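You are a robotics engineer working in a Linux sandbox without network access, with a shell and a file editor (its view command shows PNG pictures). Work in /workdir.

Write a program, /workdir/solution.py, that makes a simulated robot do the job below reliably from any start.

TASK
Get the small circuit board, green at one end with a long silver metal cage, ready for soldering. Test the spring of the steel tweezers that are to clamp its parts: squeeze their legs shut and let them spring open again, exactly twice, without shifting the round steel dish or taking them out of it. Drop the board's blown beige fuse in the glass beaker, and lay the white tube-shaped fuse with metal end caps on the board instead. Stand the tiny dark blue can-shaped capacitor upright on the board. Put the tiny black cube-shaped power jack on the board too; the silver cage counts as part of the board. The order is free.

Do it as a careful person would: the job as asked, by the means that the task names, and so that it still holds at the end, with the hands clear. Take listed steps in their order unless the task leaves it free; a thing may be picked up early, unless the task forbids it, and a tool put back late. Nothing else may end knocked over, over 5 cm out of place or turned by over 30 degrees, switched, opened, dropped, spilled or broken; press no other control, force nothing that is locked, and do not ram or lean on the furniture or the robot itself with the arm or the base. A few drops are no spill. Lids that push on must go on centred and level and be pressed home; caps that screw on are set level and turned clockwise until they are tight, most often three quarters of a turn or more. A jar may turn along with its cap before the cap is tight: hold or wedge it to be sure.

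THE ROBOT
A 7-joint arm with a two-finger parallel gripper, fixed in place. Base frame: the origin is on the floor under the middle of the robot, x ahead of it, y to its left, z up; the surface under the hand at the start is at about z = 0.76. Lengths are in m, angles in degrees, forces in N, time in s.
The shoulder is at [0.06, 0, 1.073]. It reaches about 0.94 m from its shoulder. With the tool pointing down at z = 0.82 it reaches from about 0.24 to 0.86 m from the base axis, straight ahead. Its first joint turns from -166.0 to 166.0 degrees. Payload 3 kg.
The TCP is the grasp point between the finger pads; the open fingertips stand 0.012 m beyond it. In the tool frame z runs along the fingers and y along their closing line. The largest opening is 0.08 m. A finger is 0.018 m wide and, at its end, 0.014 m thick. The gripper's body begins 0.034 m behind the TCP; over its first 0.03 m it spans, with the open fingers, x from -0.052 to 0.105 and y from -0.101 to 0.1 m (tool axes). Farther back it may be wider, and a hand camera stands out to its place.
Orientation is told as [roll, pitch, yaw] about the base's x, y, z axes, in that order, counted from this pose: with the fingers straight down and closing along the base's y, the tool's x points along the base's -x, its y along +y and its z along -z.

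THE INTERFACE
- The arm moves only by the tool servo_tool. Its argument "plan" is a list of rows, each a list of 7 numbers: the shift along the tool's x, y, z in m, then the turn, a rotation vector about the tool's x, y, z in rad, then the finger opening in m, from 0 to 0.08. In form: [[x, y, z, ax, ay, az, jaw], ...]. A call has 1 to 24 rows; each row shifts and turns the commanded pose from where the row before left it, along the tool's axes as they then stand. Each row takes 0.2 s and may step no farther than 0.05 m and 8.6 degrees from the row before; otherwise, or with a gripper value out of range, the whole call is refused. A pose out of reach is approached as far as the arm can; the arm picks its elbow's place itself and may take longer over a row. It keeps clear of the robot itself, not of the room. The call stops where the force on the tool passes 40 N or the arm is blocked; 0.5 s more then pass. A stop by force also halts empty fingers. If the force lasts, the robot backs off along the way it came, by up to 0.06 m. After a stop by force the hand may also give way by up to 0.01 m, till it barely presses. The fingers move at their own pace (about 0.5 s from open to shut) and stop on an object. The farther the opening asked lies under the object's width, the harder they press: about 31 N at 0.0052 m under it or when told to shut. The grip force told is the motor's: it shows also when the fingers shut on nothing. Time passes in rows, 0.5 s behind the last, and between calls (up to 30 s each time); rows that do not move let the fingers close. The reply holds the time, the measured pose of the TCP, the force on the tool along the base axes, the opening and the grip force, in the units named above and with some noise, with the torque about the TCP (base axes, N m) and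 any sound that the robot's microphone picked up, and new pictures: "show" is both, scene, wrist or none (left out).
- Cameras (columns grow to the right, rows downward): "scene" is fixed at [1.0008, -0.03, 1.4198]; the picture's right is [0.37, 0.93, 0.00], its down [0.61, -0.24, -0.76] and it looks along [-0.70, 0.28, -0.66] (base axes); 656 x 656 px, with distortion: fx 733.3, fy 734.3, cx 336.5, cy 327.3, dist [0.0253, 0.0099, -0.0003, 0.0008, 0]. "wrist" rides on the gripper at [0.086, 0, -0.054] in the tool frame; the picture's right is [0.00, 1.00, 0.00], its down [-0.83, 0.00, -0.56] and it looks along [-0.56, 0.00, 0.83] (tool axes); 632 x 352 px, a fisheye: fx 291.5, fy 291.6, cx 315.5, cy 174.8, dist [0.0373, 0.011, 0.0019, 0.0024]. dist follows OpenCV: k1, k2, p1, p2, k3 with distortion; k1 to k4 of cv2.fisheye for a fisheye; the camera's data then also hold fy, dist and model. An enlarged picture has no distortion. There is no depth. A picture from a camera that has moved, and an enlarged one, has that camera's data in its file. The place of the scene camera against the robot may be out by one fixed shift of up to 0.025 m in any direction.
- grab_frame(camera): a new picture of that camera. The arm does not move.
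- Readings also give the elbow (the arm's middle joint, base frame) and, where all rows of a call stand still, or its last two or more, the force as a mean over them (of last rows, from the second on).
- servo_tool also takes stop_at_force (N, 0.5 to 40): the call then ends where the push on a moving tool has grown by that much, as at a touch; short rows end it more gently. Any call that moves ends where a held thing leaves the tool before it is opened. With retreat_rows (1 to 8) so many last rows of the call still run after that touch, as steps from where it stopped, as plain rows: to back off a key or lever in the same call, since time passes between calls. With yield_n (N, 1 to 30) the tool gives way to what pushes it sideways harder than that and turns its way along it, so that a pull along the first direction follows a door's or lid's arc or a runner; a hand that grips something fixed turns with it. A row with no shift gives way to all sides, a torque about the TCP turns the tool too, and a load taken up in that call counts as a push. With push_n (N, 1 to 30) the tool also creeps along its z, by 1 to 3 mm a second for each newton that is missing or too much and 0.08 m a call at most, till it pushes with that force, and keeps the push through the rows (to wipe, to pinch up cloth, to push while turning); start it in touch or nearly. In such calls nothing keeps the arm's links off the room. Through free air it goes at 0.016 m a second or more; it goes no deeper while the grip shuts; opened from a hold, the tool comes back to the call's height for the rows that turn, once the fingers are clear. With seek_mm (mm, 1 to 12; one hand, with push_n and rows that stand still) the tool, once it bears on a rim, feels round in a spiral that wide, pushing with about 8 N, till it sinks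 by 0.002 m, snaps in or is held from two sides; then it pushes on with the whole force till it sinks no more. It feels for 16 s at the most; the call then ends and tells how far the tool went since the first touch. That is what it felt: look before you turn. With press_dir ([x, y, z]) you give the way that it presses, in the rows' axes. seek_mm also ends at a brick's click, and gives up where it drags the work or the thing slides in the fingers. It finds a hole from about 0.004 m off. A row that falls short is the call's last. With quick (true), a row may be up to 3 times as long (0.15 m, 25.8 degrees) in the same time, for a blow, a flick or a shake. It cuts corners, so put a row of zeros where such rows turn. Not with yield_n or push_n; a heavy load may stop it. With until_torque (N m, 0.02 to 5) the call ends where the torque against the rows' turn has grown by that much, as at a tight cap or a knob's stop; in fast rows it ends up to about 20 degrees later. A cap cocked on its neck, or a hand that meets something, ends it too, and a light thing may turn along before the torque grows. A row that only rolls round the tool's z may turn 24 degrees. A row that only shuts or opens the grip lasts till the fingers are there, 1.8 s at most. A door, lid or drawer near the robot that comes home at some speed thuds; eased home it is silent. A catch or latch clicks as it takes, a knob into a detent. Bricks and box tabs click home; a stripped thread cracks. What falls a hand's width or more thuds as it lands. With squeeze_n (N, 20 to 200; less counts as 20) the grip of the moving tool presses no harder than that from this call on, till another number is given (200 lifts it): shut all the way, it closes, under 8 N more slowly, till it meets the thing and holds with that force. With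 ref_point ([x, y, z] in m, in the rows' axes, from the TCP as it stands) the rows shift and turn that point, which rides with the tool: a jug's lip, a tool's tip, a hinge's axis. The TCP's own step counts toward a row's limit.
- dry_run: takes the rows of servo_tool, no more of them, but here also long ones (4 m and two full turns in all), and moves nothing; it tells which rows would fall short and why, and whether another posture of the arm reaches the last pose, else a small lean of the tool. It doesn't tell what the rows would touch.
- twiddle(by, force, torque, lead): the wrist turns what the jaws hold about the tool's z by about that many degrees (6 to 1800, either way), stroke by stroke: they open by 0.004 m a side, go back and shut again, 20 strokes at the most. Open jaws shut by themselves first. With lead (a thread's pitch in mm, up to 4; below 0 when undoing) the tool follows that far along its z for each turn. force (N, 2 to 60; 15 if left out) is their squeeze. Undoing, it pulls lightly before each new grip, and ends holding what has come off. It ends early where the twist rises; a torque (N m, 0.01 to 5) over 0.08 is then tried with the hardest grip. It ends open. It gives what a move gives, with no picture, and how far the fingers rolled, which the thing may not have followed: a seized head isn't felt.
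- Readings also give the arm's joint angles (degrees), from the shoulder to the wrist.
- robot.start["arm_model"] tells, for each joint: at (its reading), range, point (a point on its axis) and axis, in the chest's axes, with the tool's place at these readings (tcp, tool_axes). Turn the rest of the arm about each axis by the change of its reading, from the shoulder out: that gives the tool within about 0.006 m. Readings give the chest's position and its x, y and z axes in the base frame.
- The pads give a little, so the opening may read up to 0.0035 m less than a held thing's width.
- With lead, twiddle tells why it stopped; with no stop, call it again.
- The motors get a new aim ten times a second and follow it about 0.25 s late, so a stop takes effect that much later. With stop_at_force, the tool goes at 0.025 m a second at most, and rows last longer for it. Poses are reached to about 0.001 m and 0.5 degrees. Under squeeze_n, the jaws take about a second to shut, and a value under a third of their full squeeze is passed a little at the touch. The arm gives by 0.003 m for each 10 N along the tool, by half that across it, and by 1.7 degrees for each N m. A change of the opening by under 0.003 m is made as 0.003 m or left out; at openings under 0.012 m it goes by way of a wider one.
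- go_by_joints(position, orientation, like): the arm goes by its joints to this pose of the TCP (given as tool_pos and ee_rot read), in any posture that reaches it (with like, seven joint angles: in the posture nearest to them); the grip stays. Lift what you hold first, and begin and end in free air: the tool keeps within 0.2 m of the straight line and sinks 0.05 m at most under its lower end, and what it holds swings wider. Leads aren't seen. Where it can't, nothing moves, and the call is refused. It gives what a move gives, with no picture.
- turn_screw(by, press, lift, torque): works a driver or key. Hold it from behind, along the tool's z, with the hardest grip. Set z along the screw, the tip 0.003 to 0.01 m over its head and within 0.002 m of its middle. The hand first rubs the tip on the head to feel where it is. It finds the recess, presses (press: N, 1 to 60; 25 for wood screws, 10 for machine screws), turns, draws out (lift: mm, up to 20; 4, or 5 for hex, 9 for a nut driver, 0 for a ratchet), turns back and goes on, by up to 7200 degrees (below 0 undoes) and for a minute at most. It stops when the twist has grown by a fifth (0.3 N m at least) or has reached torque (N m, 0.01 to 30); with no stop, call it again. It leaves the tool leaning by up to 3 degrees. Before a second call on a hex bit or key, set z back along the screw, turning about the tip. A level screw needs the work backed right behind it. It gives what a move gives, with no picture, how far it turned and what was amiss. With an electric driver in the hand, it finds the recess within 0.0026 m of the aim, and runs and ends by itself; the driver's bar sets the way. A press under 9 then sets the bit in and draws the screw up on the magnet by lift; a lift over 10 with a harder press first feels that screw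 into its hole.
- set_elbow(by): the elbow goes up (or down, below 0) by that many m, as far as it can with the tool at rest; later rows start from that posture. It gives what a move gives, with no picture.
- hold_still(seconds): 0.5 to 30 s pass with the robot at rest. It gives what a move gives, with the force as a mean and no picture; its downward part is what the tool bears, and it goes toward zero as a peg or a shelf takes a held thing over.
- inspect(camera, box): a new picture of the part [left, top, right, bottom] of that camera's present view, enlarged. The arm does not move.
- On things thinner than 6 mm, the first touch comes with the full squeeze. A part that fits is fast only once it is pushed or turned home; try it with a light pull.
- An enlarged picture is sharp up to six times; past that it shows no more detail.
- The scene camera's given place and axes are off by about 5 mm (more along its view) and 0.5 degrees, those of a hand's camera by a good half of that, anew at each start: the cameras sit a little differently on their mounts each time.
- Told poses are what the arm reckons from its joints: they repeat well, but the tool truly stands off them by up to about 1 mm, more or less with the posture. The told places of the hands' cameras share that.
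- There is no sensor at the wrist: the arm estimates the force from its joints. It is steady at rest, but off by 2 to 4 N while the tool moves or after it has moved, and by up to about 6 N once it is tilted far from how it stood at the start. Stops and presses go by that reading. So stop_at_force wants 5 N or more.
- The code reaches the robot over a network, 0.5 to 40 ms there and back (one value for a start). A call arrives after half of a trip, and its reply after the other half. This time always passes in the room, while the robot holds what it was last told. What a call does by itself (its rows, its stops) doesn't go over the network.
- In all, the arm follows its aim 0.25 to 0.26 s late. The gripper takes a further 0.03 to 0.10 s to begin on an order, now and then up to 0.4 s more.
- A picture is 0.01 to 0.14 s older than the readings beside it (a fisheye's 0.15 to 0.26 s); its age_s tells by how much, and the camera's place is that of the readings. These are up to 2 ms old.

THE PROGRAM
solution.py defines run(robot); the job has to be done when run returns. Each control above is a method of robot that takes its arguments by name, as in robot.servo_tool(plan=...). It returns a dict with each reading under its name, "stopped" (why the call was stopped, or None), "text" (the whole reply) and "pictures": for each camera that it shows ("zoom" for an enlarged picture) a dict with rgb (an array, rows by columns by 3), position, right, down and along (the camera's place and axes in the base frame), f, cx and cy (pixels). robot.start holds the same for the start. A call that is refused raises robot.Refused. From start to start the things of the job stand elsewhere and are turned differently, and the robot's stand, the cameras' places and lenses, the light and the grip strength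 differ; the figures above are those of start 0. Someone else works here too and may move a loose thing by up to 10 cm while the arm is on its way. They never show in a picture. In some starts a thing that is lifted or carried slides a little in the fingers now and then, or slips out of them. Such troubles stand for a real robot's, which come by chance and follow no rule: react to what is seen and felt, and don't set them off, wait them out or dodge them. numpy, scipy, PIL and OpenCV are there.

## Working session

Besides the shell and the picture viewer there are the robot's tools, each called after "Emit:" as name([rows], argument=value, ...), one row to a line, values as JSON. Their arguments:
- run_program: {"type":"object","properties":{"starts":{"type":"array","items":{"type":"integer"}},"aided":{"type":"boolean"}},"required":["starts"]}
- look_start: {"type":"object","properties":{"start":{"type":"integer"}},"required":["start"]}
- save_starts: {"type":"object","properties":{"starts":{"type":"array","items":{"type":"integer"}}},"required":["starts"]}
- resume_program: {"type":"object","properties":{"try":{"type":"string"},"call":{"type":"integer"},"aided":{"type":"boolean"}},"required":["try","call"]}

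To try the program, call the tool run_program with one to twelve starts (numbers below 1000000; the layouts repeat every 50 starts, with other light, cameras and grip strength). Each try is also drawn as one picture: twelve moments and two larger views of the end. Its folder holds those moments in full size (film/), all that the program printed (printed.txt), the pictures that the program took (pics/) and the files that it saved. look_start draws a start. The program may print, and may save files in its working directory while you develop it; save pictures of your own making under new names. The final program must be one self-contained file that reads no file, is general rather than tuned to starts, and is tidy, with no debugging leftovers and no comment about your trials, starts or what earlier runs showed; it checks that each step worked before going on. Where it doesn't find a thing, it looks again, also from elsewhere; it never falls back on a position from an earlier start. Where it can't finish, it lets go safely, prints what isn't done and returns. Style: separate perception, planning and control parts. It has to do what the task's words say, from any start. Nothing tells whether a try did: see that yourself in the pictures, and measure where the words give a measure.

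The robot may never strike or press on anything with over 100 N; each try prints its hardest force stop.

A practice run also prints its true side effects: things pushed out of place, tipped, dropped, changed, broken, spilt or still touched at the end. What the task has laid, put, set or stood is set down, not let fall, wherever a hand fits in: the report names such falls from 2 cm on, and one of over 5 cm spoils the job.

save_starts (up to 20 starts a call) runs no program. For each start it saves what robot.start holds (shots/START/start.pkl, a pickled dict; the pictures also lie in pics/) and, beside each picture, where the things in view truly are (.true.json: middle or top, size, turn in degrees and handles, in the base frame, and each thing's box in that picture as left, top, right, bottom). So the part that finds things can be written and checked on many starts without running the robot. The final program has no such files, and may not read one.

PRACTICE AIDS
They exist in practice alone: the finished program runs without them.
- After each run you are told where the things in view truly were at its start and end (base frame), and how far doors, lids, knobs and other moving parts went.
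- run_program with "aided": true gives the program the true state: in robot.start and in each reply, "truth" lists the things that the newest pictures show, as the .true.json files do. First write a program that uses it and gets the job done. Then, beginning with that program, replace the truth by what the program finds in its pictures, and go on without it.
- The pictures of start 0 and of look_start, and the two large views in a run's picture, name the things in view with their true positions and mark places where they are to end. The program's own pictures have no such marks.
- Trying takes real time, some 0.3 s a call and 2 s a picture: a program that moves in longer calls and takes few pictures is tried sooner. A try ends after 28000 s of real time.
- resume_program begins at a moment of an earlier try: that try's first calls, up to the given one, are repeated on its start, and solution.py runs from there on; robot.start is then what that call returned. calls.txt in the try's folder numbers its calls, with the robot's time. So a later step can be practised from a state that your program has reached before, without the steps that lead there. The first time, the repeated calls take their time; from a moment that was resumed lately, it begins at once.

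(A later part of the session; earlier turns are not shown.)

Emit:
run_program(starts=[40], aided=true)

```text
start 40: the program ran to its end; ended at 38 s after 13 calls; force stops 2, the hardest at 56 N; side effects: none; picture: runs/035_start40/film.png
truly, at the start (base frame, m): tweezers leg middle [0.453, 0.263, 0.778], turned to -0.0 degrees (shut 0.0, open 5.0); beige ceramic fuse middle [0.478, 0.59, 0.769], turned -90.0 degrees; small glass beaker middle [0.381, 0.62, 0.788], turned -84.0 degrees; blue capacitor middle [0.634, 0.522, 0.77], turned 146.0 degrees; card slot board middle [0.478, 0.57, 0.763], turned -90.0 degrees; white ceramic fuse middle [0.664, 0.475, 0.763], turned 52.0 degrees; spare power jack middle [0.315, 0.476, 0.765], turned 158.0 degrees; steel tweezers middle [0.458, 0.261, 0.778], turned -92.0 degrees; steel parts dish middle [0.458, 0.25, 0.781], turned -90.0 degrees; power resistor middle [0.598, 0.32, 0.765], turned -80.0 degrees
truly, at the end (base frame, m): tweezers leg middle [0.453, 0.263, 0.778], turned to -0.0 degrees (shut 0.0, open 5.0); beige ceramic fuse middle [0.478, 0.59, 0.769], turned -90.0 degrees; small glass beaker middle [0.381, 0.62, 0.788], turned -84.0 degrees; blue capacitor middle [0.634, 0.522, 0.77], turned 146.0 degrees; card slot board middle [0.478, 0.57, 0.763], turned -90.0 degrees; white ceramic fuse middle [0.664, 0.475, 0.763], turned 52.0 degrees; spare power jack middle [0.315, 0.476, 0.765], turned 158.0 degrees; steel tweezers middle [0.458, 0.261, 0.778], turned -92.0 degrees; steel parts dish middle [0.458, 0.25, 0.781], turned -90.0 degrees; power resistor middle [0.598, 0.32, 0.765], turned -80.0 degrees
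truly, parts that move: tweezers leg turns from 0 (shut) to 5 (open) degrees: -0 at the start, -0 to -0 on the way, -0 at the end; top left parts cabinet drawer slides from 0 (shut) to 125 (open) mm: 0 at the start, 0 to 0 on the way, 0 at the end; middle left parts cabinet drawer slides from 0 (shut) to 125 (open) mm: 0 at the start, 0 to 0 on the way, 0 at the end; top middle parts cabinet drawer slides from 0 (shut) to 125 (open) mm: 0 at the start, 0 to 0 on the way, 0 at the end
Trouble in look: stopped in row 18: the force on the tool passed its limit at 40 N (the readings are from after the stop); the commanded pose is now the measured one
Trouble in look: stopped in row 22: the force on the tool passed its limit at 56 N (the readings are from after the stop); the commanded pose is now the measured one
seen False
True struck_z 1.0392
[0.4118 0.2436 1.1298]
```

```bash
cd /workdir; cat src/p4_job.py
```

```text
# ----------------------------------------------------------------------------------------------
# The job: looking for things
# ----------------------------------------------------------------------------------------------

class NotFound(Exception):
    """A thing was looked for everywhere, in vain."""


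class Scout:
    """Moves the camera about to find the things, and notes them on the bench."""

    def __init__(self, arm, eye, bench, middle):
        self.arm, self.eye, self.bench, self.middle = arm, eye, bench, middle
        self.cage_warmth = 0.0
        self.overviews = []

    def stand_at(self, pose):
        """Takes the camera to the pose, or as near to it as the arm reaches."""
        arm = self.arm
        if arm.is_twisted:
            arm.rest()
        pose = pose.raised_to(arm.above_strikes(pose.pos[2]))
        if not arm.move(*route(arm.pose, pose, arm.above_strikes(min(pose.pos[2], SAFE_Z))), settle=STILL_ROWS):
            if arm.reading["stopped"]:
                raise Setback(arm.reading["stopped"])
            arm.rest()
            arm.move(*route(arm.pose, pose, arm.above_strikes(SAFE_Z)))
            arm.move(settle=STILL_ROWS)

    def survey(self, second_round=False):
        self.overviews = []
        for pose in survey_poses(self.middle, second_round):
            self.stand_at(pose)
            self.overviews.append(self.eye.overview())

    def learn_camera_and_light(self):
        """Measures the camera's mount, and the colour of the cage's grey, on the board."""
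        arm, eye, views, finger_views = self.arm, self.eye, [], []
        board = self.find(THE_BOARD)
        target = board.point(-0.02)
        arm.set_jaws(FINGERTIPS_OPENING)
        for turn, height, slant in ((0, 0.34, 14), (-80, 0.24, 34), (0, 0.24, 16), (90, 0.30, 26), (170, 0.24, 14)):
            self.stand_at(look_pose(target, height, slant, turn, 0.69))
            views.append(eye.close_up(target, 0.06))
            if height < 0.32:
                tips = Sighting(FINGERTIPS, arm.pos + TIP_LENGTH * arm.axes[:, 2], arm.pose.yaw)
                finger_views.append((tips, eye.close_up(tips.pos, 0.027)))
        arm.set_jaws(MAX_OPENING)
        mount = calibrate(board, views, finger_views)
        if mount is None:
            raise Setback("the views of the board do not agree")
        eye.mount = mount
        views = [view.remounted(mount) for view in views]
        self.cage_warmth = np.median([tone(CAGE_GREY, follow(board, view), view)[1] for view in views])

    def is_like(self, thing, sighting, view):
        """Whether a fit of one of the thing's shapes can be this thing, by its place and colour."""
        bench = self.bench
        if thing not in PARTS:
            return True
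        on_board = bench.covers(THE_BOARD, sighting.pos)
        if on_board and thing is not OLD_FUSE and thing not in bench.handled:
            return False
        if any(bench.covers(other, sighting.pos) for other in PARTS if sighting.shape not in other.shapes):
            return False
        if sighting.shape is not FUSE:
            return True
        brightness, warmth = tone(FUSE_BODY, sighting, view)
        if on_board and brightness < tone(FUSE_FLANKS, sighting, view)[0] + 0.12:
            return False
        return thing.warmth[0] < warmth - self.cage_warmth < thing.warmth[1]

    def recognise(self, thing, views, near, within):
        """The best sighting of the thing around a point that all the views bear out."""
        bench, best = self.bench, Sighting(thing.shapes[0], near)
        if thing in PARTS:
            levels = {bench.support_z(near + within * heading(angle) * share)
                      for angle, share in product(range(0, 360, 30), (0, 0.5, 1))}
        else:
            levels = {DISH_FLOOR_Z if thing is THE_TWEEZERS else BENCH_Z}
        for shape in bench.shapes_of(thing):
            fits = [fit for view, level in product(views[:2], levels)
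                    for fit in locate(shape, view, near, within, level)
                    if (len(levels) == 1 or bench.support_z(fit.pos) == level) and self.is_like(thing, fit, view)]
            fits = [confirm(fit, views) for fit in distinct(sorted(fits, key=lambda fit: -fit.score), 0.003)[:4]]
            best = max([best, *fits], key=lambda fit: fit.certainty)
            if best.certainty >= 1:
                break
        return facing_leads(best, views) if best.shape is CAPACITOR_LYING else best

    def scan(self, thing, near, turn=0):
        """Looks closely at a place from four sides. Notes the thing and its neighbours if it is there."""
        close_ups, frames = [], []
        for pose in scan_poses(near, turn):
            self.stand_at(pose)
            close_ups.append(self.eye.close_up(near, 0.1))
            if len(close_ups) == 2 and self.recognise(thing, close_ups, near, 0.025).certainty < 0.8:
                return None
            frames.append(self.eye.frame())
        sighting = self.recognise(thing, close_ups, near, 0.025)
        if sighting.certainty < 1 or gap_xy(frames[0].pos, frames[-1].pos) < 0.01:
            return None
        for close_up, frame in zip(close_ups, frames):
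            fit = follow(sighting, close_up)
            if gap_xy(fit.pos, sighting.pos) < 0.002:
                close_up.pos, frame.pos = (view.pos + sighting.pos - fit.pos for view in (close_up, frame))
        self.bench.note(thing, sighting, obstacles_around(sighting.pos, close_ups, frames))
        return sighting

    def hints(self, thing, views):
        """The places where the views may show the thing, the likeliest first."""
        fits = [fit for view in (view.remounted(self.eye.mount) for view in views)
                for shape in self.bench.shapes_of(thing) for fit in locate_anywhere(shape, view)
                if can_work_at(fit.pos) and abs(azimuth(fit.pos) - self.middle) < 70 and self.is_like(thing, fit, view)]
        fits.sort(key=lambda fit: -fit.score * fit.calm)
        return [fit.pos for fit in distinct(fits, 0.02) if fit.score * fit.calm > 0.25]

    def look_around(self, point):
        views = []
        for height, slant in ((0.41, 14), (0.33, 26)):
            self.stand_at(look_pose(point, height, slant))
            views.append(self.eye.close_up(point, 0.16))
        return views

    def find(self, thing, turn=0):
        """Scans one likely place after the other until the thing is found."""
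        self.bench.doubt(thing)
        tried = {}
        for places, turn in self.places_to_look(thing, turn):
            in_vain = tried.setdefault(turn, [])
            for place in [place for place in places if all(gap_xy(place, other) > 0.01 for other in in_vain)][:3]:
                sighting = self.scan(thing, place, turn)
                if sighting:
                    return sighting
                in_vain.append(place)
        raise NotFound(f"the {thing.name} is nowhere to be seen")

    def places_to_look(self, thing, turn):
        """Where the thing should be, around there, on the board, all over the bench, and from elsewhere."""
        near = self.bench.supposed.get(thing)
        places = self.hints(thing, self.overviews) if near is None else [near]
        yield places, turn
        if places:
            hints = self.hints(thing, self.look_around(places[0]))
            yield [hint for hint in hints if gap_xy(hint, places[0]) < 0.2], 0
        if thing in self.bench.handled and THE_BOARD in self.bench.seen:
            yield [self.bench.seen[THE_BOARD].point(x) for x in (-0.005, -0.04)], 0
        self.survey()
        yield self.hints(thing, self.overviews), 0
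        self.survey(second_round=True)
        places = self.hints(thing, self.overviews)
        yield from ((places, turn) for turn in (80, -70, 0))

    def view_of(self, thing):
        sighting = self.bench.seen[thing]
        middle = sighting.point(-0.02 * (thing is THE_BOARD))
        return self.eye.close_up(middle, min(sighting.shape.radius + 0.025, 0.06))

    def glance(self, thing):
        """The thing as the camera sees it from where the hand is, or None if it has gone."""
        before, view = self.bench.seen[thing], self.view_of(thing)
        now = refine(before, view)
        if now.certainty < 1.17:
            now = follow(before, view)
        if thing is THE_TWEEZERS:
            # Their long edges do not tell the place along them.
            now = replace(now, pos=now.point((before.pos - now.pos) @ heading(now.yaw)))
        if now.certainty < 0.8 or abs(now.yaw - before.yaw) > 12 or gap_xy(now.pos, before.pos) > 0.004:
            return None
        return now

    def is_still_there(self, thing):
        """Whether the thing keeps its place, by as much of it as the fingers leave in sight."""
        return refine(self.bench.seen[thing], self.view_of(thing)).certainty > 0.45

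    def inspect(self, part, near):
        """The part as two views from close above show it around a point, or None."""
        views = []
        for turn, slant in ((0, 8), (70, 10)) if self.bench.covers(THE_BEAKER, near) else ((0, 20), (70, 20)):
            self.stand_at(look_pose(near, 0.27, slant, turn))
            views.append(self.eye.close_up(near, 0.05))
        sighting = self.recognise(part, views, near, 0.015)
        return sighting if sighting.certainty > 0.9 else None


# ----------------------------------------------------------------------------------------------
# The job: its steps
# ----------------------------------------------------------------------------------------------

class Job:
    ATTEMPTS = 5

    def __init__(self, robot):
        scene = View(robot.start["pictures"]["scene"])
        middle = azimuth(scene.on_plane(scene.centre, BENCH_Z))
        self.robot = robot
        self.arm = Arm(robot, rest_pose(middle))
        self.bench = Bench()
        self.scout = Scout(self.arm, Eye(robot, self.arm), self.bench, middle)
        self.hold = None
        self.squeezes = 0
        self.tweezers_sprang_back = False
        self.slipped = set()
        self.undone = list(PARTS)

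    def run(self):
        """Does the job. Gives what is left undone."""
        if not self.attempt(self.get_bearings):
            return ["nothing is done, for the board was not found"]
        self.attempt(self.test_tweezers)
        for _ in range(3):
            moved = [part for part in self.undone if self.attempt(self.move_part, part)]
            self.attempt(self.check_parts)
            if not moved or not self.undone:
                break
        self.attempt(self.withdraw)
        faults = [f"the {part.name} is not in place at the {home_of(part).name}" for part in self.undone]
        if self.squeezes != 2:
            faults.append(f"the tweezers were squeezed {self.squeezes} times, not twice")
        elif not self.tweezers_sprang_back:
            faults.append("the tweezers were not seen to lie open in their place")
        return faults

    def attempt(self, step, *arguments):
        """Tries a step until it works, and frees the hand after each failure. Tells whether it worked."""
        for _ in range(self.ATTEMPTS):
            try:
                step(*arguments)
                return True
            except Exception as trouble:
                print(f"Trouble in {step.__name__}: {trouble}")
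                with suppress(self.robot.Refused):
                    self.recover()
                if isinstance(trouble, NotFound):
                    break
        return False

    def recover(self):
        """Gets the hand free and empty. What it holds goes back to where it was picked up."""
        arm, hold = self.arm, self.hold
        if hold and self.still_holds():
            self.back_out()
            if arm.move(*self.way_to(hold.grasp)):
                arm.feel_to(hold.grasp.backed_off(0.0))
                arm.lower_onto(hold.grasp.pose.shifted(up(-0.003)))
        if hold:
            self.bench.supposed[hold.part] = arm.pos
            if not self.still_holds():
                self.slipped.add(hold.part)
            arm.set_jaws(hold.grasp.opening)
        self.hold = None
        self.back_out()

    def back_out(self):
        pose, z = self.arm.pose, self.arm.above_strikes(CARRYING_Z if self.hold else SAFE_Z)
        if pose.pos[2] < z:
            clear = pose.shifted(up(0.003) - 0.05 * pose.axes[:, 2])
            self.arm.move(pose.shifted(up(0.003)), clear, clear.raised_to(max(clear.pos[2], z)), step=0.02)

    def withdraw(self):
        self.scout.stand_at(self.arm.rest_pose)

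    def get_bearings(self):
        self.arm.set_jaws(MAX_OPENING)
        self.scout.survey()
        self.scout.learn_camera_and_light()

    def find(self, thing, turn=0):
        if thing is THE_BOARD:
            self.find_board(turn)
        elif thing is THE_TWEEZERS:
            dish = self.scout.find(THE_DISH, turn)
            if not any(self.scout.scan(THE_TWEEZERS, dish.pos, turn) for turn in (0, 70, -70)):
                raise Setback("the tweezers are not to be seen in the dish")
        else:
            self.scout.find(thing, turn)

    def find_board(self, turn):
        """Finds the board. The parts on it are taken to have gone where it has."""
        seen = self.bench.seen
        before = seen.get(THE_BOARD)
        riders = [part for part in PARTS if part in seen and self.bench.covers(THE_BOARD, seen[part].pos)]
        after = self.scout.find(THE_BOARD, turn)
        for part in riders:
            seen[part] = carried_along(seen[part], before, after)

    def choose(self, thing, plan):
        """The best move of the plan that the arm can make. If there is none, the place is scanned anew."""
        for turn in (70, -70, None):
            if self.arm.is_twisted:
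                self.arm.rest()
            for move in islice(plan(), 40):
                if self.arm.can_reach(*self.way_to(move), move.pose):
                    return move
            if turn:
                self.bench.forget_clutter(self.bench.seen[thing].pos)
                self.find(thing, turn)
        raise Setback(f"the hand has no free way to the {thing.name}")

    def approach(self, thing, plan):
        """Brings the hand close over a thing, with more looks at it on the way. Gives the move to make there."""
        arm, scout, bench = self.arm, self.scout, self.bench
        doubted = None
        for _ in range(4):
            move = self.choose(thing, plan)
            if not self.hold:
                arm.set_jaws(move.opening)
            arm.go(*self.way_to(move), settle=STILL_ROWS)
            trusted = doubted is not None and gap_xy(doubted.pos, bench.seen[thing].pos) < 0.002
            doubted = bench.seen[thing]
            for distance in (0.045, 0.0):
                self.check_hold()
                now = scout.glance(thing) or (bench.seen[thing] if trusted else None)
                if now is None:
                    break
                move = replace(move, pose=carried_along(move.pose, bench.seen[thing], now))
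                bench.seen[thing] = now
                if not arm.feel_to(move.backed_off(distance)):
                    self.check_hold()
                    bench.bumps.append(move.pose)
                    raise Setback(f"the hand met something on its way to the {thing.name}")
            else:
                if not self.hold or trusted or scout.is_still_there(thing):
                    return move
            print(f"Lost sight of the {thing.name}; looking again.")
            self.back_out()
            self.find(thing)
        raise Setback(f"the {thing.name} does not stay in sight")

    def way_to(self, move):
        arm, goal = self.arm, move.backed_off(0.1)
        if self.hold:
            return carrying_route(arm.pose, goal, self.bench.obstacles(), arm.above_strikes(CARRYING_Z))
        return route(arm.pose, goal, arm.above_strikes(SAFE_Z))

    def settle_at(self, pose, play=0.002):
        """Lowers the hand the last bit, and makes sure that it rests on nothing."""
        if self.arm.lower_onto(pose) > play:
            self.check_hold()
            self.bench.bumps.append(pose)
            raise Setback("the hand came down on something")
        if self.arm.reading["stopped"]:
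            self.arm.go(self.arm.pose.shifted(up(0.0008)))

    def test_tweezers(self):
        arm = self.arm
        if self.squeezes == 2:
            return
        self.find(THE_TWEEZERS)
        move = self.approach(THE_TWEEZERS, lambda: plan_squeezes(self.bench))
        self.settle_at(move.pose)
        while self.squeezes < 2:
            between = arm.set_jaws(0.0)
            shut = between < 0.003 and ("click" in arm.reading["text"] or between > 0.0008)
            self.squeezes += shut
            self.robot.hold_still(seconds=0.5)
            arm.set_jaws(move.opening)
            self.robot.hold_still(seconds=1.0)
            if not shut:
                raise Setback("the jaws did not shut the tweezers")
        arm.go(move.backed_off(0.0), move.backed_off(0.1), step=0.02, settle=STILL_ROWS)
        self.tweezers_sprang_back = self.scout.glance(THE_TWEEZERS) is not None

    def still_holds(self):
        return self.arm.opening > 0.002

    def check_hold(self):
        if self.hold and not self.still_holds():
            raise Setback(f"the {self.hold.part.name} has slipped out")

    def move_part(self, part):
        bench, home = self.bench, home_of(part)
        if part is OLD_FUSE and part not in bench.seen:
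            self.find(THE_BOARD)
            bench.supposed.setdefault(part, bench.seen[THE_BOARD].point(-0.02))
        if home not in bench.seen:
            self.find(home)
        self.find(part)
        if self.is_at_home(part) and (home is THE_BEAKER or part not in self.slipped):
            return
        self.pick_up(part)
        if self.hold.shape is CAPACITOR_LYING:
            self.set_down(plan_layings)
            self.find(part)
            self.pick_up(part)
        if part is OLD_FUSE:
            self.drop_in_beaker()
        else:
            self.set_down(plan_placings)
        if not self.is_in_place(part):
            raise Setback(f"the {part.name} is not to be seen where it was let go")

    def pick_up(self, part):
        arm = self.arm
        move = self.approach(part, lambda: plan_grasps(part, self.bench))
        self.bench.handled.add(part)
        self.settle_at(move.pose, move.grip.play)
        if not -0.004 < arm.set_jaws(0.0) - move.grip.width < 0.0025:
            self.bench.bumps.append(move.pose)
            arm.set_jaws(move.opening)
            raise Setback(f"the jaws did not close on the {part.name}")
        self.hold = Hold.taken(part, self.bench.seen[part], replace(move, pose=arm.pose))
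        self.bench.doubt(part)
        self.slipped.discard(part)
        arm.go(move.backed_off(0.0), move.backed_off(0.05), step=0.015)
        self.check_hold()

    def let_go(self, move):
        self.check_hold()
        self.arm.set_jaws(move.opening)
        self.bench.supposed[self.hold.part], self.hold = self.hold.foot_at(move.pose), None
        self.arm.go(move.backed_off(0.0), move.backed_off(0.02), step=0.008)
        self.arm.go(move.backed_off(0.1))

    def drop_in_beaker(self):
        move = self.approach(THE_BEAKER, lambda: plan_drops(self.hold, self.bench))
        self.settle_at(move.pose)
        self.let_go(move)

    def set_down(self, plan):
        move = self.approach(THE_BOARD, lambda: plan(self.hold, self.bench))
        self.arm.lower_onto(move.pose.shifted(up(-0.003)))
        if self.arm.reading["stopped"]:
            self.arm.go(self.arm.pose.shifted(up(0.0003)))
        self.let_go(move)

    def check_parts(self):
        """Looks which of the parts have not ended where they belong."""
        for home in (THE_BEAKER, THE_BOARD):
            self.find(home)
        self.undone = [part for part in PARTS if not self.is_in_place(part)]

    def is_in_place(self, part):
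        bench, home = self.bench, home_of(part)
        bench.doubt(part)
        near = bench.supposed.get(part) if home is THE_BOARD else bench.seen[home].pos
        if near is None or not bench.covers(home, near, 0.02):
            return False
        sighting = self.scout.inspect(part, near)
        if sighting:
            bench.seen[part] = sighting
        return sighting is not None and self.is_at_home(part)

    def is_at_home(self, part):
        sighting = self.bench.seen[part]
        return self.bench.covers(home_of(part), sighting.pos) and sighting.shape is not CAPACITOR_LYING


def run(robot):
    faults = Job(robot).run()
    print("Not done: " + "; ".join(faults) + "." if faults else "The board is ready for soldering.")
```

```bash
cd /workdir; ls runs/035_start40; cat runs/035_start40/calls.txt | cut -c1-200; cat runs/035_start40/log.txt | cut -c1-250; cat src/p3_control.py
```

```text
calls.txt
film
film.png
joints.txt
log.txt
pics
printed.txt
solution.py
1 5.4 s servo_tool
2 5.4 s inspect
3 9.4 s servo_tool
4 11.0 s servo_tool
5 15.7 s servo_tool
6 15.7 s inspect
7 20.5 s servo_tool
8 22.0 s servo_tool
9 27.0 s servo_tool
10 27.0 s inspect
11 32.1 s servo_tool
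12 32.2 s inspect
13 37.8 s servo_tool
3 servo_tool !! stopped in row 18: the force on the tool passed its limit at 40 N (the readings are from after the stop); the commanded pose is now the measured one [0.7419, 0.0536, 0.9783] 0.08 []
4 recover -> None
7 servo_tool !! stopped in row 22: the force on the tool passed its limit at 56 N (the readings are from after the stop); the commanded pose is now the measured one [0.7876, 0.0583, 1.0392] 0.0731 []
8 recover -> None
   recognise capacitor S([0.9675 0.0965 0.776 ] yaw 0.0 sc 0.35)


# ----------------------------------------------------------------------------------------------
# Control
# ----------------------------------------------------------------------------------------------

STILL_ROWS = 4


class Setback(Exception):
    """A step did not go as planned, and may be tried again."""


class Arm:
    """Moves the hand. Each move starts from the measured pose, so that errors do not add up."""

    ROWS_PER_CALL = 24
    REST_JOINTS = (-20.0, 0.0, 131.0, 0.0, 69.0, 0.0)

    def __init__(self, robot, rest_pose):
        self.robot = robot
        self.rest_pose = rest_pose
        self.reading = robot.start
        self.jaw = float(min(robot.start["opening"], MAX_OPENING))
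        self.pose = Pose(np.zeros(3), 0.0)
        self.struck_z = 0.0
        self._take_measured_pose()

    @property
    def pos(self):
        return np.array(self.reading["tool_pos"], float)

    @property
    def axes(self):
        turned = Rotation.from_euler("xyz", self.reading["ee_rot"], degrees=True).as_matrix()
        return turned @ np.diag([-1.0, 1.0, -1.0])

    @property
    def opening(self):
        return self.reading["opening"]

    def above_strikes(self, z):
        """The height to travel at: z, or more if that is not well above where the hand has struck something."""
        return max(z, self.struck_z + 0.06)

    def _take_measured_pose(self):
        axes = self.axes
        yaw = self.pose.yaw + wrap(azimuth(axes[:, 1]) - 90 - self.pose.yaw)
        lean = np.degrees(np.arctan2(axes[:, 2] @ heading(yaw), -axes[2, 2]))
        self.pose = Pose(self.pos, yaw, float(lean))
        self._told_axes = axes

    def _rows(self, poses):
        rows, pos, axes = [], self.pose.pos, self._told_axes
        for pose in poses:
            turn = Rotation.from_matrix(axes.T @ pose.axes).as_rotvec()
            rows.append([*map(float, axes.T @ (pose.pos - pos)), *map(float, turn), self.jaw])
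            pos, axes = pose.pos, pose.axes
        return rows

    def can_reach(self, *goals):
        poses, last = [], self.pose
        for goal in goals:
            poses += last.steps_to(goal, step=0.3, turn=60.0)
            last = goal
        try:
            return "fall short" not in self.robot.dry_run(plan=self._rows(poses))["text"]
        except self.robot.Refused:
            return False

    def move(self, *goals, step=0.04, settle=0, **options):
        """Goes through the goals in straight lines. Tells whether it got to the last."""
        poses, last = [], self.pose
        for goal in goals:
            poses += last.steps_to(goal, step)
            last = goal
        poses += [last] * settle
        arrived = True
        for first in range(0, len(poses), self.ROWS_PER_CALL):
            part = poses[first:first + self.ROWS_PER_CALL]
            self.reading = self.robot.servo_tool(plan=self._rows(part), **options)
            self.pose, self._told_axes = part[-1], part[-1].axes
            arrived = not (self.reading["stopped"] or "out of reach" in self.reading["text"]
                           or np.linalg.norm(self.pos - self.pose.pos) > 0.012)
            if not arrived:
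                break
        stop = self.reading["stopped"]
        if stop and "held thing" not in stop and "stop_at_force" not in options:
            self.struck_z = max(self.struck_z, self.pos[2])
        self._take_measured_pose()
        return arrived

    def go(self, *goals, **options):
        if not self.move(*goals, **options):
            raise Setback(self.reading["stopped"] or "the arm fell short of its goal")

    @property
    def is_twisted(self):
        """Whether the elbow has wandered far from over the line between shoulder and hand."""
        return abs(self.reading["joint angles"][2]) > 50

    def rest(self):
        """Goes from free air to the rest pose, and there into a posture with room in every joint."""
        goal = self.rest_pose
        if not self.move(*route(self.pose, goal, self.above_strikes(SAFE_Z))):
            self.reading = self.robot.set_elbow(by=0.3)
            self._take_measured_pose()
            self.move(*route(replace(self.pose, lean=0.0), goal, self.above_strikes(SAFE_Z)))
        if self.pos[2] > SAFE_Z - 0.04:
            with suppress(self.robot.Refused):
                self.reading = self.robot.go_by_joints(position=goal.pos.tolist(), orientation=[0.0, 0.0, goal.yaw],
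                                                       like=[goal.yaw, *self.REST_JOINTS])
                self.pose = goal
            self._take_measured_pose()

    def feel_to(self, pose):
        """Goes to the pose slowly, and stops at a touch. Tells whether it got there."""
        return self.move(pose, step=0.005, settle=2, stop_at_force=8)

    def lower_onto(self, pose):
        """Goes down to the pose, or as far as a light touch. Gives the height that is left."""
        self.move(pose, step=0.001, stop_at_force=6)
        return self.pos[2] - pose.pos[2]

    def set_jaws(self, opening):
        self.jaw = float(np.clip(opening, 0.0, MAX_OPENING))
        self.reading = self.robot.servo_tool(plan=[[0.0] * 6 + [self.jaw]])
        if self.reading["stopped"]:
            self._take_measured_pose()
        return self.opening


class Eye:
    """Takes pictures with the hand's camera."""

    def __init__(self, robot, arm):
        self.robot = robot
        self.arm = arm
        self.mount = np.zeros(6)
        self.lens = View(robot.start["pictures"]["wrist"])
        self.axes_in_tool = self.lens.axes @ arm.axes

    def overview(self):
        """An enlarged picture of the part of the view that is free of the fingers."""
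        middle, side = self.lens.centre[0], 0.7 * self.lens.size[1]
        return self.enlarge([middle - side / 2, 0, middle + side / 2, side])

    def frame(self):
        return View(self.robot.grab_frame(camera="wrist")["pictures"]["wrist"], self.mount)

    def enlarge(self, box):
        reply = self.robot.inspect(camera="wrist", box=[int(round(side)) for side in box])
        return View(reply["pictures"]["zoom"], self.mount)

    def close_up(self, point, radius):
        """An enlarged picture of all that lies within radius of the point."""
        in_tool = (point - self.arm.pos) @ self.arm.axes - CAMERA_AT
        middle = self.lens.project_local(self.axes_in_tool @ in_tool)
        half = self.lens.focal[0] * np.arctan(radius / np.linalg.norm(in_tool))
        half = np.clip(half, 40, self.lens.size[1] / 2)
        middle = np.clip(middle, half, self.lens.size - half)
        return self.enlarge([*(middle - half), *(middle + half)])
```

View /workdir/runs/035_start40/film.png

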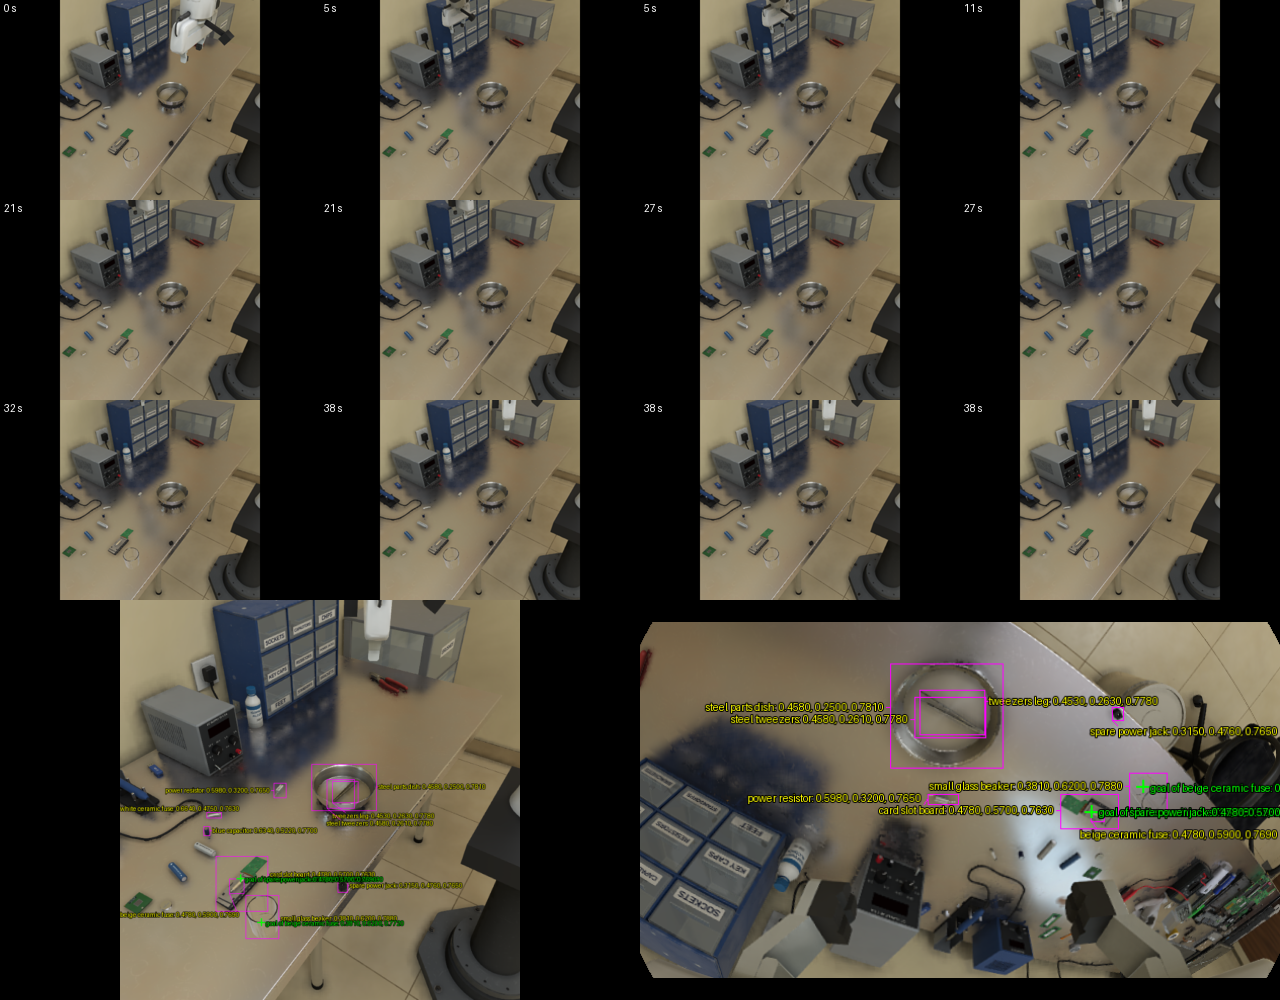

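```bash
cd /workdir; cat src/p2_planning.py
```

```text
# ----------------------------------------------------------------------------------------------
# Planning: the things of the job and what is known of them
# ----------------------------------------------------------------------------------------------

@dataclass(frozen=True)
class Grip:
    """A way to hold a thing: the closing line's angle in its frame, and its width along that line.

    Jaws that close up to `slack` degrees off that line turn the thing into it. They close `offset`
    from its middle, along its x, with their tips `tip_lift` above its foot or higher by up to `play`.
    A grip that stands a lying thing up takes it at the first of its `righting` leans, and sets it
    down at the second.
    """
    angle: float
    width: float
    slack: float
    tip_lift: float
    cost: float = 0.0
    offset: float = 0.0
    play: float = 0.003
    righting: tuple = None


JACK_GRIPS = [Grip(0, 0.011, 30, 0.003), Grip(90, 0.014, 25, 0.003, cost=0.2)]
GRIPS = {
    FUSE: [Grip(0, FUSE_LENGTH, 8, 0.001, cost=3.0),
           *(Grip(90, FUSE_WIDTH, 45, 0.001, cost=abs(offset) * 250, offset=offset, play=0.002)
             for offset in (-0.013, -0.007, 0.0, 0.007, 0.013))],
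    JACK: JACK_GRIPS,
    JACK_ON_SIDE: JACK_GRIPS,
    JACK_ON_END: [Grip(angle, 0.0125, 30, 0.004) for angle in (0, 90)],
    CAPACITOR: [Grip(0, 0.01, 180, 0.006)],
    CAPACITOR_LYING: [Grip(270, 0.01, 25, 0.001, offset=0.007, play=0.002, righting=(32, -54)),
                      Grip(90, 0.01, 25, 0.001, cost=1.0, offset=0.007, play=0.002, righting=(-48, 36)),
                      Grip(90, 0.01, 25, 0.001, cost=6.0, play=0.002)],
}


@dataclass(frozen=True)
class Thing:
    """A thing of the job. It has the first of its shapes, or another once it has fallen over.

    A part belongs at `spot` along the board. The two fuses are told apart by their `warmth`,
    which is the range of how much redder they are than the cage.
    """
    name: str
    shapes: tuple
    spot: float = 0.0
    warmth: tuple = None


THE_BOARD = Thing("board", (BOARD,))
THE_DISH = Thing("dish", (DISH,))
THE_TWEEZERS = Thing("tweezers", (TWEEZERS,))
THE_BEAKER = Thing("beaker", (BEAKER,))
OLD_FUSE = Thing("beige fuse", (FUSE,), warmth=(0.04, 0.6))
NEW_FUSE = Thing("white fuse", (FUSE,), -0.022, warmth=(-0.35, 0.04))
THE_JACK = Thing("power jack", (JACK, JACK_ON_SIDE, JACK_ON_END), -0.047)
THE_CAPACITOR = Thing("capacitor", (CAPACITOR, CAPACITOR_LYING), 0.002)
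PARTS = (OLD_FUSE, NEW_FUSE, THE_JACK, THE_CAPACITOR)

CAGE_Z = BENCH_Z + BOARD.height
DISH_FLOOR_Z = BENCH_Z + 0.015
BEAKER_FLOOR_Z = BENCH_Z + 0.009


def home_of(part):
    return THE_BEAKER if part is OLD_FUSE else THE_BOARD


class Bench:
    """Where the job's things are known or supposed to be, and points on the tops of all other things.

    `handled` are the parts that the hand has been at, and `bumps` the poses that it made for when it
    met something unseen.
    """

    def __init__(self):
        self.seen = {}
        self.supposed = {}
        self.handled = set()
        self.bumps = []
        self.clutter = np.empty((0, 3))

    def shapes_of(self, thing):
        return thing.shapes if thing in self.handled else thing.shapes[:1]

    def covers(self, thing, points, margin=0.0):
        """Which of the points lie over the thing."""
        if thing not in self.seen:
            return np.zeros(np.shape(points)[:-1], bool)
        sighting = self.seen[thing]
        local, rim = (points - sighting.pos) @ turn_z(sighting.yaw), sighting.shape.rim
        return ((local[..., None, :] - rim.points) * rim.normals).sum(axis=-1).max(axis=-1) < margin

    def doubt(self, thing):
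        if thing in self.seen:
            self.supposed[thing] = self.seen.pop(thing).pos

    def note(self, thing, sighting, clutter):
        self.seen[thing] = sighting
        outdated = (gap_xy(self.clutter, sighting.pos) < 0.06) & (self.clutter[:, 2] < BENCH_Z + 0.03)
        self.clutter = thinned(np.vstack([self.clutter[~outdated], clutter]), 0.003)
        for known in self.seen:
            if known is not THE_TWEEZERS:
                own = self.covers(known, self.clutter, 0.008) & (self.clutter[:, 2] < self.seen[known].pos[2] + 0.02)
                self.clutter = self.clutter[~own]

    def forget_clutter(self, point):
        self.clutter = self.clutter[gap_xy(self.clutter, point) > 0.15]

    def support_z(self, point):
        """The height of what a part at this point rests on."""
        if self.covers(THE_BEAKER, point):
            return BEAKER_FLOOR_Z
        if self.covers(THE_DISH, point):
            return DISH_FLOOR_Z
        return CAGE_Z if self.covers(THE_BOARD, point) else BENCH_Z

    def bump_cost(self, pose):
        """The cost of putting the fingers, or the whole hand, where they met something before."""
        cost = 0.0
        for bump in self.bumps:
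            if gap_xy(bump.pos, pose.pos) < 0.015:
                cost += 4 * max(1 - (wrap(bump.yaw - pose.yaw, 180) / 60) ** 2, 0) * (gap_xy(bump.pos, pose.pos) < 0.01)
                cost += 10 * (abs(wrap(bump.yaw - pose.yaw)) < 18 and abs(bump.lean - pose.lean) < 7)
        return cost

    def obstacles(self, *but):
        return np.vstack([self.clutter] + [self.seen[thing].rim for thing in self.seen if thing not in but])


# ----------------------------------------------------------------------------------------------
# Planning: where the hand can go
# ----------------------------------------------------------------------------------------------

UPPER_ARM, FOREARM = 0.327, 0.393
TIP_LENGTH, FINGER_HALF_BREADTH = 0.012, 0.009
TURN_RANGE = (-100, 190)
LEANS = (0, 10, 20, 26, 32, -10, -20, -30, -40)
CARRYING_Z, SAFE_Z = BENCH_Z + 0.1, BENCH_Z + 0.21
TURNING_RADIUS = 0.68

# The hand as boxes in the tool frame: low corner, high corner, and the room wanted around it.
HAND = [((-0.022, -0.102, -0.055), (0.022, 0.102, -0.034), 0.016),
        ((-0.031, -0.102, -0.10), (0.031, 0.102, -0.055), 0.016),
        ((-0.052, -0.017, -0.077), (-0.028, 0.017, -0.04), 0.016),
        ((0.03, -0.016, -0.075), (0.07, 0.016, -0.034), 0.012),
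        ((0.07, -0.016, -0.075), (0.105, 0.016, -0.045), 0.012),
        ((-0.045, -0.045, -0.21), (0.045, 0.045, -0.10), 0.016),
        ((-0.065, -0.065, -0.35), (0.065, 0.065, -0.21), 0.016)]


def finger_boxes(opening):
    half, boxes = opening / 2, []
    for thickness, top, bottom in ((0.014, -0.007, TIP_LENGTH), (0.026, -0.034, -0.007)):
        boxes += [((-FINGER_HALF_BREADTH, side, top), (FINGER_HALF_BREADTH, side + thickness, bottom), 0.006)
                  for side in (half, -half - thickness)]
    return boxes


def tip_drop(lean):
    """How far the lowest corner of the fingertips lies under the TCP."""
    return TIP_LENGTH * np.cos(np.radians(lean)) + 0.0085 * abs(np.sin(np.radians(lean)))


def wrist_centre(pose):
    """Where the forearm ends: behind the hand, and off its axis toward the shoulder."""
    along = pose.axes[:, 2]
    behind = pose.pos - 0.207 * along
    aside = np.cross(along, np.cross(SHOULDER - behind, along))
    return behind + 0.088 * aside / np.linalg.norm(aside)


def wrist_box(pose):
    centre = (wrist_centre(pose) - pose.pos) @ pose.axes
    return centre - 0.055, centre + 0.055, 0.016


def in_reach(pose, limit=0.71):
    return np.linalg.norm(wrist_centre(pose) - SHOULDER) < limit and gap_xy(pose.pos, SHOULDER) > 0.21


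def can_work_at(point):
    """Whether the fingers get to the point, if they lean out as far as they may."""
    return np.hypot(*point[:2]) > 0.28 and in_reach(Pose(point, azimuth(point), max(LEANS)), 0.72)


def wrist_strain(pose):
    """A cost that grows as the wrist bends back toward its stop, which it does in leaning out near the base."""
    wrist = wrist_centre(pose) - SHOULDER
    stretch = np.linalg.norm(wrist)
    at_wrist = np.arccos(min((stretch ** 2 + FOREARM ** 2 - UPPER_ARM ** 2) / (2 * FOREARM * stretch), 1.0))
    forearm_pitch = np.arccos(wrist[2] / stretch) + at_wrist
    outward_lean = np.arcsin(pose.axes[:, 2] @ heading(azimuth(wrist)))
    return max(np.degrees(forearm_pitch + outward_lean) - 185, 0.0) / 2


def columns(tops, middle, radius=0.28):
    """Points that fill the space from the bench up to the tops near a place."""
    tops = thinned(tops[gap_xy(tops, middle) < radius], 0.004)
    layers = [tops[tops[:, 2] - drop > BENCH_Z] - up(drop) for drop in np.arange(0, 0.3, 0.012)]
    return np.vstack(layers)


def crowding(pose, boxes, solid):
    """A cost that is 0 with room to spare, 9 at a touch, and more where the hand would overlap."""
    if len(solid) < 2:
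        return 0.0
    local, cost = ((solid - pose.pos) @ pose.axes).astype(np.float32), 0.0
    for low, high, room in boxes:
        beyond = np.maximum(np.subtract(low, local, dtype=np.float32), np.subtract(local, high, dtype=np.float32))
        beyond = beyond[beyond.max(axis=1) < room]
        if len(beyond) > 1:
            gaps = np.linalg.norm(np.maximum(beyond, 0), axis=1) + np.minimum(beyond.max(axis=1), 0)
            cost = max(cost, (3 * max(1 - np.partition(gaps, 1)[1] / room, 0)) ** 2)
    return cost


@dataclass(frozen=True)
class Move:
    """A pose to work at, and the opening that the jaws need there."""
    pose: Pose
    opening: float
    cost: float = 0.0
    grip: Grip = None

    def backed_off(self, distance):
        return self.pose.shifted(up(0.01) - distance * self.pose.axes[:, 2])


@dataclass(frozen=True)
class Hold:
    """A part in the hand, and the move that took it.

    With the hand at `lean`, the part is as it should be set down. Its shape, its foot's place and
    its turn are told for that lean, in the hand's level frame.
    """
    part: Thing
    grasp: Move
    lean: float
    shape: Shape
    foot: np.ndarray
    turn: float

    @classmethod
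    def taken(cls, part, sighting, grasp):
        grip, pose = grasp.grip, grasp.pose
        facing = 1 if heading(sighting.yaw) @ heading(pose.yaw) > 0 else -1
        if not grip.righting:
            foot = np.array([-facing * grip.offset, 0.0, sighting.foot_z - pose.pos[2]])
            return cls(part, grasp, pose.lean, sighting.shape, foot, 90 * facing - grip.angle)
        lean, upright = grip.righting[1], part.shapes[0]
        bottom = [-facing * (grip.offset + upright.height / 2), 0.0, sighting.pos[2] - pose.pos[2]]
        foot = Rotation.from_euler("y", pose.lean - lean, degrees=True).apply(bottom)
        return cls(part, grasp, lean, upright, foot, 0.0)

    @property
    def release_opening(self):
        return self.grasp.grip.width + 0.01

    def pose_over(self, point, yaw, lean):
        """The pose that puts the part's foot at the point."""
        return Pose(point - turn_z(yaw) @ self.foot, yaw, lean)

    def foot_at(self, pose):
        return pose.pos + turn_z(pose.yaw) @ self.foot


def best_moves(moves, bench, obstacles):
    """The moves that are in reach and have room, the cheapest first once crowding and bumps are counted in."""
    if not moves:
        return
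    solid = columns(obstacles, moves[len(moves) // 2].pose.pos)
    queue = sorted((move.cost + bench.bump_cost(move.pose), False, i) for i, move in enumerate(moves))
    while queue:
        cost, is_final, i = heappop(queue)
        move = moves[i]
        if is_final:
            yield replace(move, cost=cost)
        elif in_reach(move.pose) and in_reach(move.backed_off(0.1)):
            boxes = [*HAND, *finger_boxes(move.opening), wrist_box(move.pose)]
            crowded = crowding(move.pose, boxes, solid) + crowding(move.backed_off(0.1), boxes, solid) / 2
            if crowded < 25:
                heappush(queue, (cost + crowded + wrist_strain(move.pose), True, i))


def hand_yaws(point, yaw, step):
    """The hand's yaws over a point, `step` apart and in line with yaw, each with a small cost."""
    turns = np.arange(-360, 360, step) + wrap(yaw - azimuth(point), step)
    room = np.minimum(turns - TURN_RANGE[0], TURN_RANGE[1] - turns)
    costs = abs(turns) / 200 + np.maximum(20 - room, 0) / 20
    return list(zip(azimuth(point) + turns[room >= 0], costs[room >= 0]))


def plan_grasps(part, bench):
    sighting, moves = bench.seen[part], []
    for grip, (yaw, turn_cost) in product(GRIPS[sighting.shape], hand_yaws(sighting.pos, sighting.yaw, 5)):
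        skew = abs(wrap(yaw + 90 - sighting.yaw - grip.angle, 360 if grip.righting else 180))
        if not sighting.shape.period:
            skew = 0.0
        if skew > grip.slack:
            continue
        middle = sighting.point(grip.offset)
        rim = (sighting.rim - middle) @ turn_z(yaw)
        span = 2 * abs(rim[abs(rim[:, 0]) < FINGER_HALF_BREADTH + 0.003, 1]).max()
        leans = [(grip.righting[0], 0.0)] if grip.righting else [(lean, (lean / 20) ** 2) for lean in LEANS]
        for (lean, lean_cost), (room, room_cost) in product(leans, ((0.014, 0.0), (0.009, 1.0))):
            pos = at_height(middle, sighting.foot_z + grip.tip_lift + tip_drop(lean))
            cost = grip.cost + turn_cost + lean_cost + room_cost + skew / 30 + (skew / 25) ** 2
            moves.append(Move(Pose(pos, yaw, lean), span + room, cost, grip))
    beneath = [thing for thing in (THE_BOARD,) if bench.covers(thing, sighting.pos)]
    return best_moves(moves, bench, bench.obstacles(part, *beneath))


def plan_placings(hold, bench):
    """Ways to set the held part on the cage, near its spot and clear of the other parts.

    The fuse leaves the most room if it lies across the cage.
    """
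    board, part, moves = bench.seen[THE_BOARD], hold.part, []
    obstacles = bench.obstacles(part, THE_BOARD)
    neighbours = cKDTree(obstacles[obstacles[:, 2] > CAGE_Z + 0.002, :2])
    for x, y in product(part.spot + np.arange(-16, 17) * 0.004, (-0.003, -0.01, 0.004)):
        foot = board.point(x, y)
        if not bench.covers(THE_BOARD, foot, -0.0085):
            continue
        for yaw, turn_cost in hand_yaws(foot, board.yaw, 15):
            rim = foot + hold.shape.rim.points[::2] @ turn_z(yaw + hold.turn).T
            gap = neighbours.query(rim[:, :2])[0].min()
            if gap > 0.003 and bench.covers(THE_BOARD, rim, -0.001).all():
                askew = abs(wrap(yaw + hold.turn - board.yaw - 90, 180)) * (hold.shape is FUSE)
                cost = turn_cost + askew / 30 + np.hypot(x - part.spot, 2 * y + 0.006) / 0.008
                moves.append(Move(hold.pose_over(foot, yaw, hold.lean), hold.release_opening,
                                  cost + max(0.008 - gap, 0) * 500))
    return best_moves(moves, bench, obstacles)


def plan_layings(hold, bench):
    """Ways to lay the capacitor on an open spot beside the board, turned so that the hand can stand it up."""
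    board, moves = bench.seen[THE_BOARD], []
    obstacles = bench.obstacles(hold.part)
    neighbours = cKDTree(obstacles[:, :2])
    for x, y in product(np.arange(-5, 6) * 0.02, (-0.08, -0.06, 0.055, 0.075)):
        foot = board.point(x, y, BENCH_Z - CAGE_Z)
        gap = neighbours.query(foot[:2])[0]
        if gap <= 0.02 or bench.support_z(foot) != BENCH_Z:
            continue
        for yaw, turn_cost in hand_yaws(foot, board.yaw, 15):
            askew = abs(wrap(yaw + hold.turn - azimuth(-foot) - 70))
            cost = turn_cost + askew / 15 + max(0.06 - gap, 0) * 100 + np.hypot(x + 0.02, y) * 10
            moves.append(Move(hold.pose_over(foot, yaw, hold.lean), hold.release_opening, cost))
    return best_moves(moves, bench, obstacles)


def plan_drops(hold, bench):
    """Ways to hold the part just over the beaker's mouth."""
    beaker = bench.seen[THE_BEAKER]
    moves = [Move(hold.pose_over(beaker.pos, yaw, lean).raised_to(beaker.pos[2] + 0.005 + tip_drop(lean)),
                  hold.release_opening, turn_cost + (lean / 20) ** 2)
             for (yaw, turn_cost), lean in product(hand_yaws(beaker.pos, 0.0, 15), LEANS)]
    return best_moves(moves, bench, bench.obstacles(THE_BEAKER))


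def plan_squeezes(bench):
    """Ways to stand with one finger on each side of the tweezers, where their legs will meet."""
    tweezers = bench.seen[THE_TWEEZERS]
    moves = [Move(Pose(at_height(tweezers.pos, DISH_FLOOR_Z + 0.0015 + tip_drop(lean)), yaw, lean), 0.03,
                  turn_cost + (lean / 10) ** 2)
             for (yaw, turn_cost), lean in product(hand_yaws(tweezers.pos, tweezers.yaw, 180), (0, 10, -10))]
    return best_moves(moves, bench, bench.obstacles(THE_TWEEZERS, THE_DISH))


def carried_along(placed, before, after):
    """A pose or a sighting, shifted and turned as a thing was between two sightings."""
    turn = after.yaw - before.yaw
    return replace(placed, pos=after.pos + turn_z(turn) @ (placed.pos - before.pos), yaw=placed.yaw + turn)


def route(start, goal, z):
    """Waypoints from start up to z, round the base where there is room to turn, and down to goal."""
    ends = [pose.raised_to(max(z, pose.pos[2])) for pose in (start, goal)]
    if gap_xy(start.pos, goal.pos) < 0.1 and abs(goal.yaw - start.yaw) < 20:
        return [*ends, goal]
    polar = np.array([[min(np.hypot(*pose.pos[:2]), TURNING_RADIUS), azimuth(pose.pos), pose.pos[2], pose.yaw]
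                      for pose in ends])
    count = 2 + int(max(abs(polar[1, 1] - polar[0, 1]) / 15, abs(goal.yaw - start.yaw) / 60))
    arc = [Pose(radius * heading(angle) + up(height), yaw) for radius, angle, height, yaw in np.linspace(*polar, count)]
    return [ends[0], *arc, ends[1], goal]


def carrying_route(start, goal, obstacles, lowest_z):
    """The lowest route on which the hand and its load pass well clear of all that is known."""
    boxes = HAND + [((-0.03, -0.04, -0.034), (0.03, 0.04, 0.022), 0.012)]
    for z in np.arange(lowest_z, SAFE_Z, 0.04):
        waypoints = route(start, goal, z)
        poses = [pose for a, b in zip(waypoints, waypoints[1:-1]) for pose in a.steps_to(b, 0.03, 15.0)]
        high = obstacles[obstacles[:, 2] > z - 0.06]
        if all(crowding(pose, boxes, columns(high, pose.pos)) < 3 for pose in poses):
            return waypoints
    return route(start, goal, max(lowest_z, SAFE_Z))


def rest_pose(angle):
    return Pose(0.48 * heading(angle) + up(1.13), angle)


def camera_pose(eye, yaw):
    return Pose(eye - Pose(eye, yaw).axes @ CAMERA_AT, yaw)


def look_pose(target, height, slant=20, turn=0, limit=0.665):
    """A pose in reach from which the camera looks down on the target, at about that slant."""
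    yaw = azimuth(target) + turn
    ways = product(range(8, 50, 2), np.arange(0, 0.25, 0.02))
    for slant, inward in sorted(ways, key=lambda way: abs(way[0] - slant) + 200 * way[1]):
        aside = heading(yaw) * height * np.tan(np.radians(slant)) + heading(azimuth(target)) * inward
        pose = camera_pose(at_height(target, BENCH_Z + height) - aside, yaw)
        if in_reach(pose, limit) and np.hypot(*pose.pos[:2]) > 0.32:
            break
    return pose


def scan_poses(target, turn=0):
    first = look_pose(target, 0.36, turn=turn)
    return [first.shifted(turn_z(first.yaw) @ [ahead, left, 0.0])
            for ahead, left in ((0, 0), (-0.04, 0.02), (0.02, 0.04), (0.012, -0.045))]


def survey_poses(middle, second_round):
    """Poses from which the camera sees all of the bench. The second round looks closer, from elsewhere."""
    if second_round:
        rings = ((0.42, 1.12, range(-60, 61, 24), 90), (0.62, 1.12, range(56, -57, -16), 90),
                 (0.66, 1.12, range(-49, 50, 14), 0))
    else:
        rings = ((0.28, 1.17, (-48, -16, 16, 48), 0), (0.58, 1.17, (48, 24, 0, -24, -48), 0))
    return [camera_pose(heading(middle + angle) * radius + up(z), middle + angle + turn)
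            for radius, z, angles, turn in rings for angle in angles]
```

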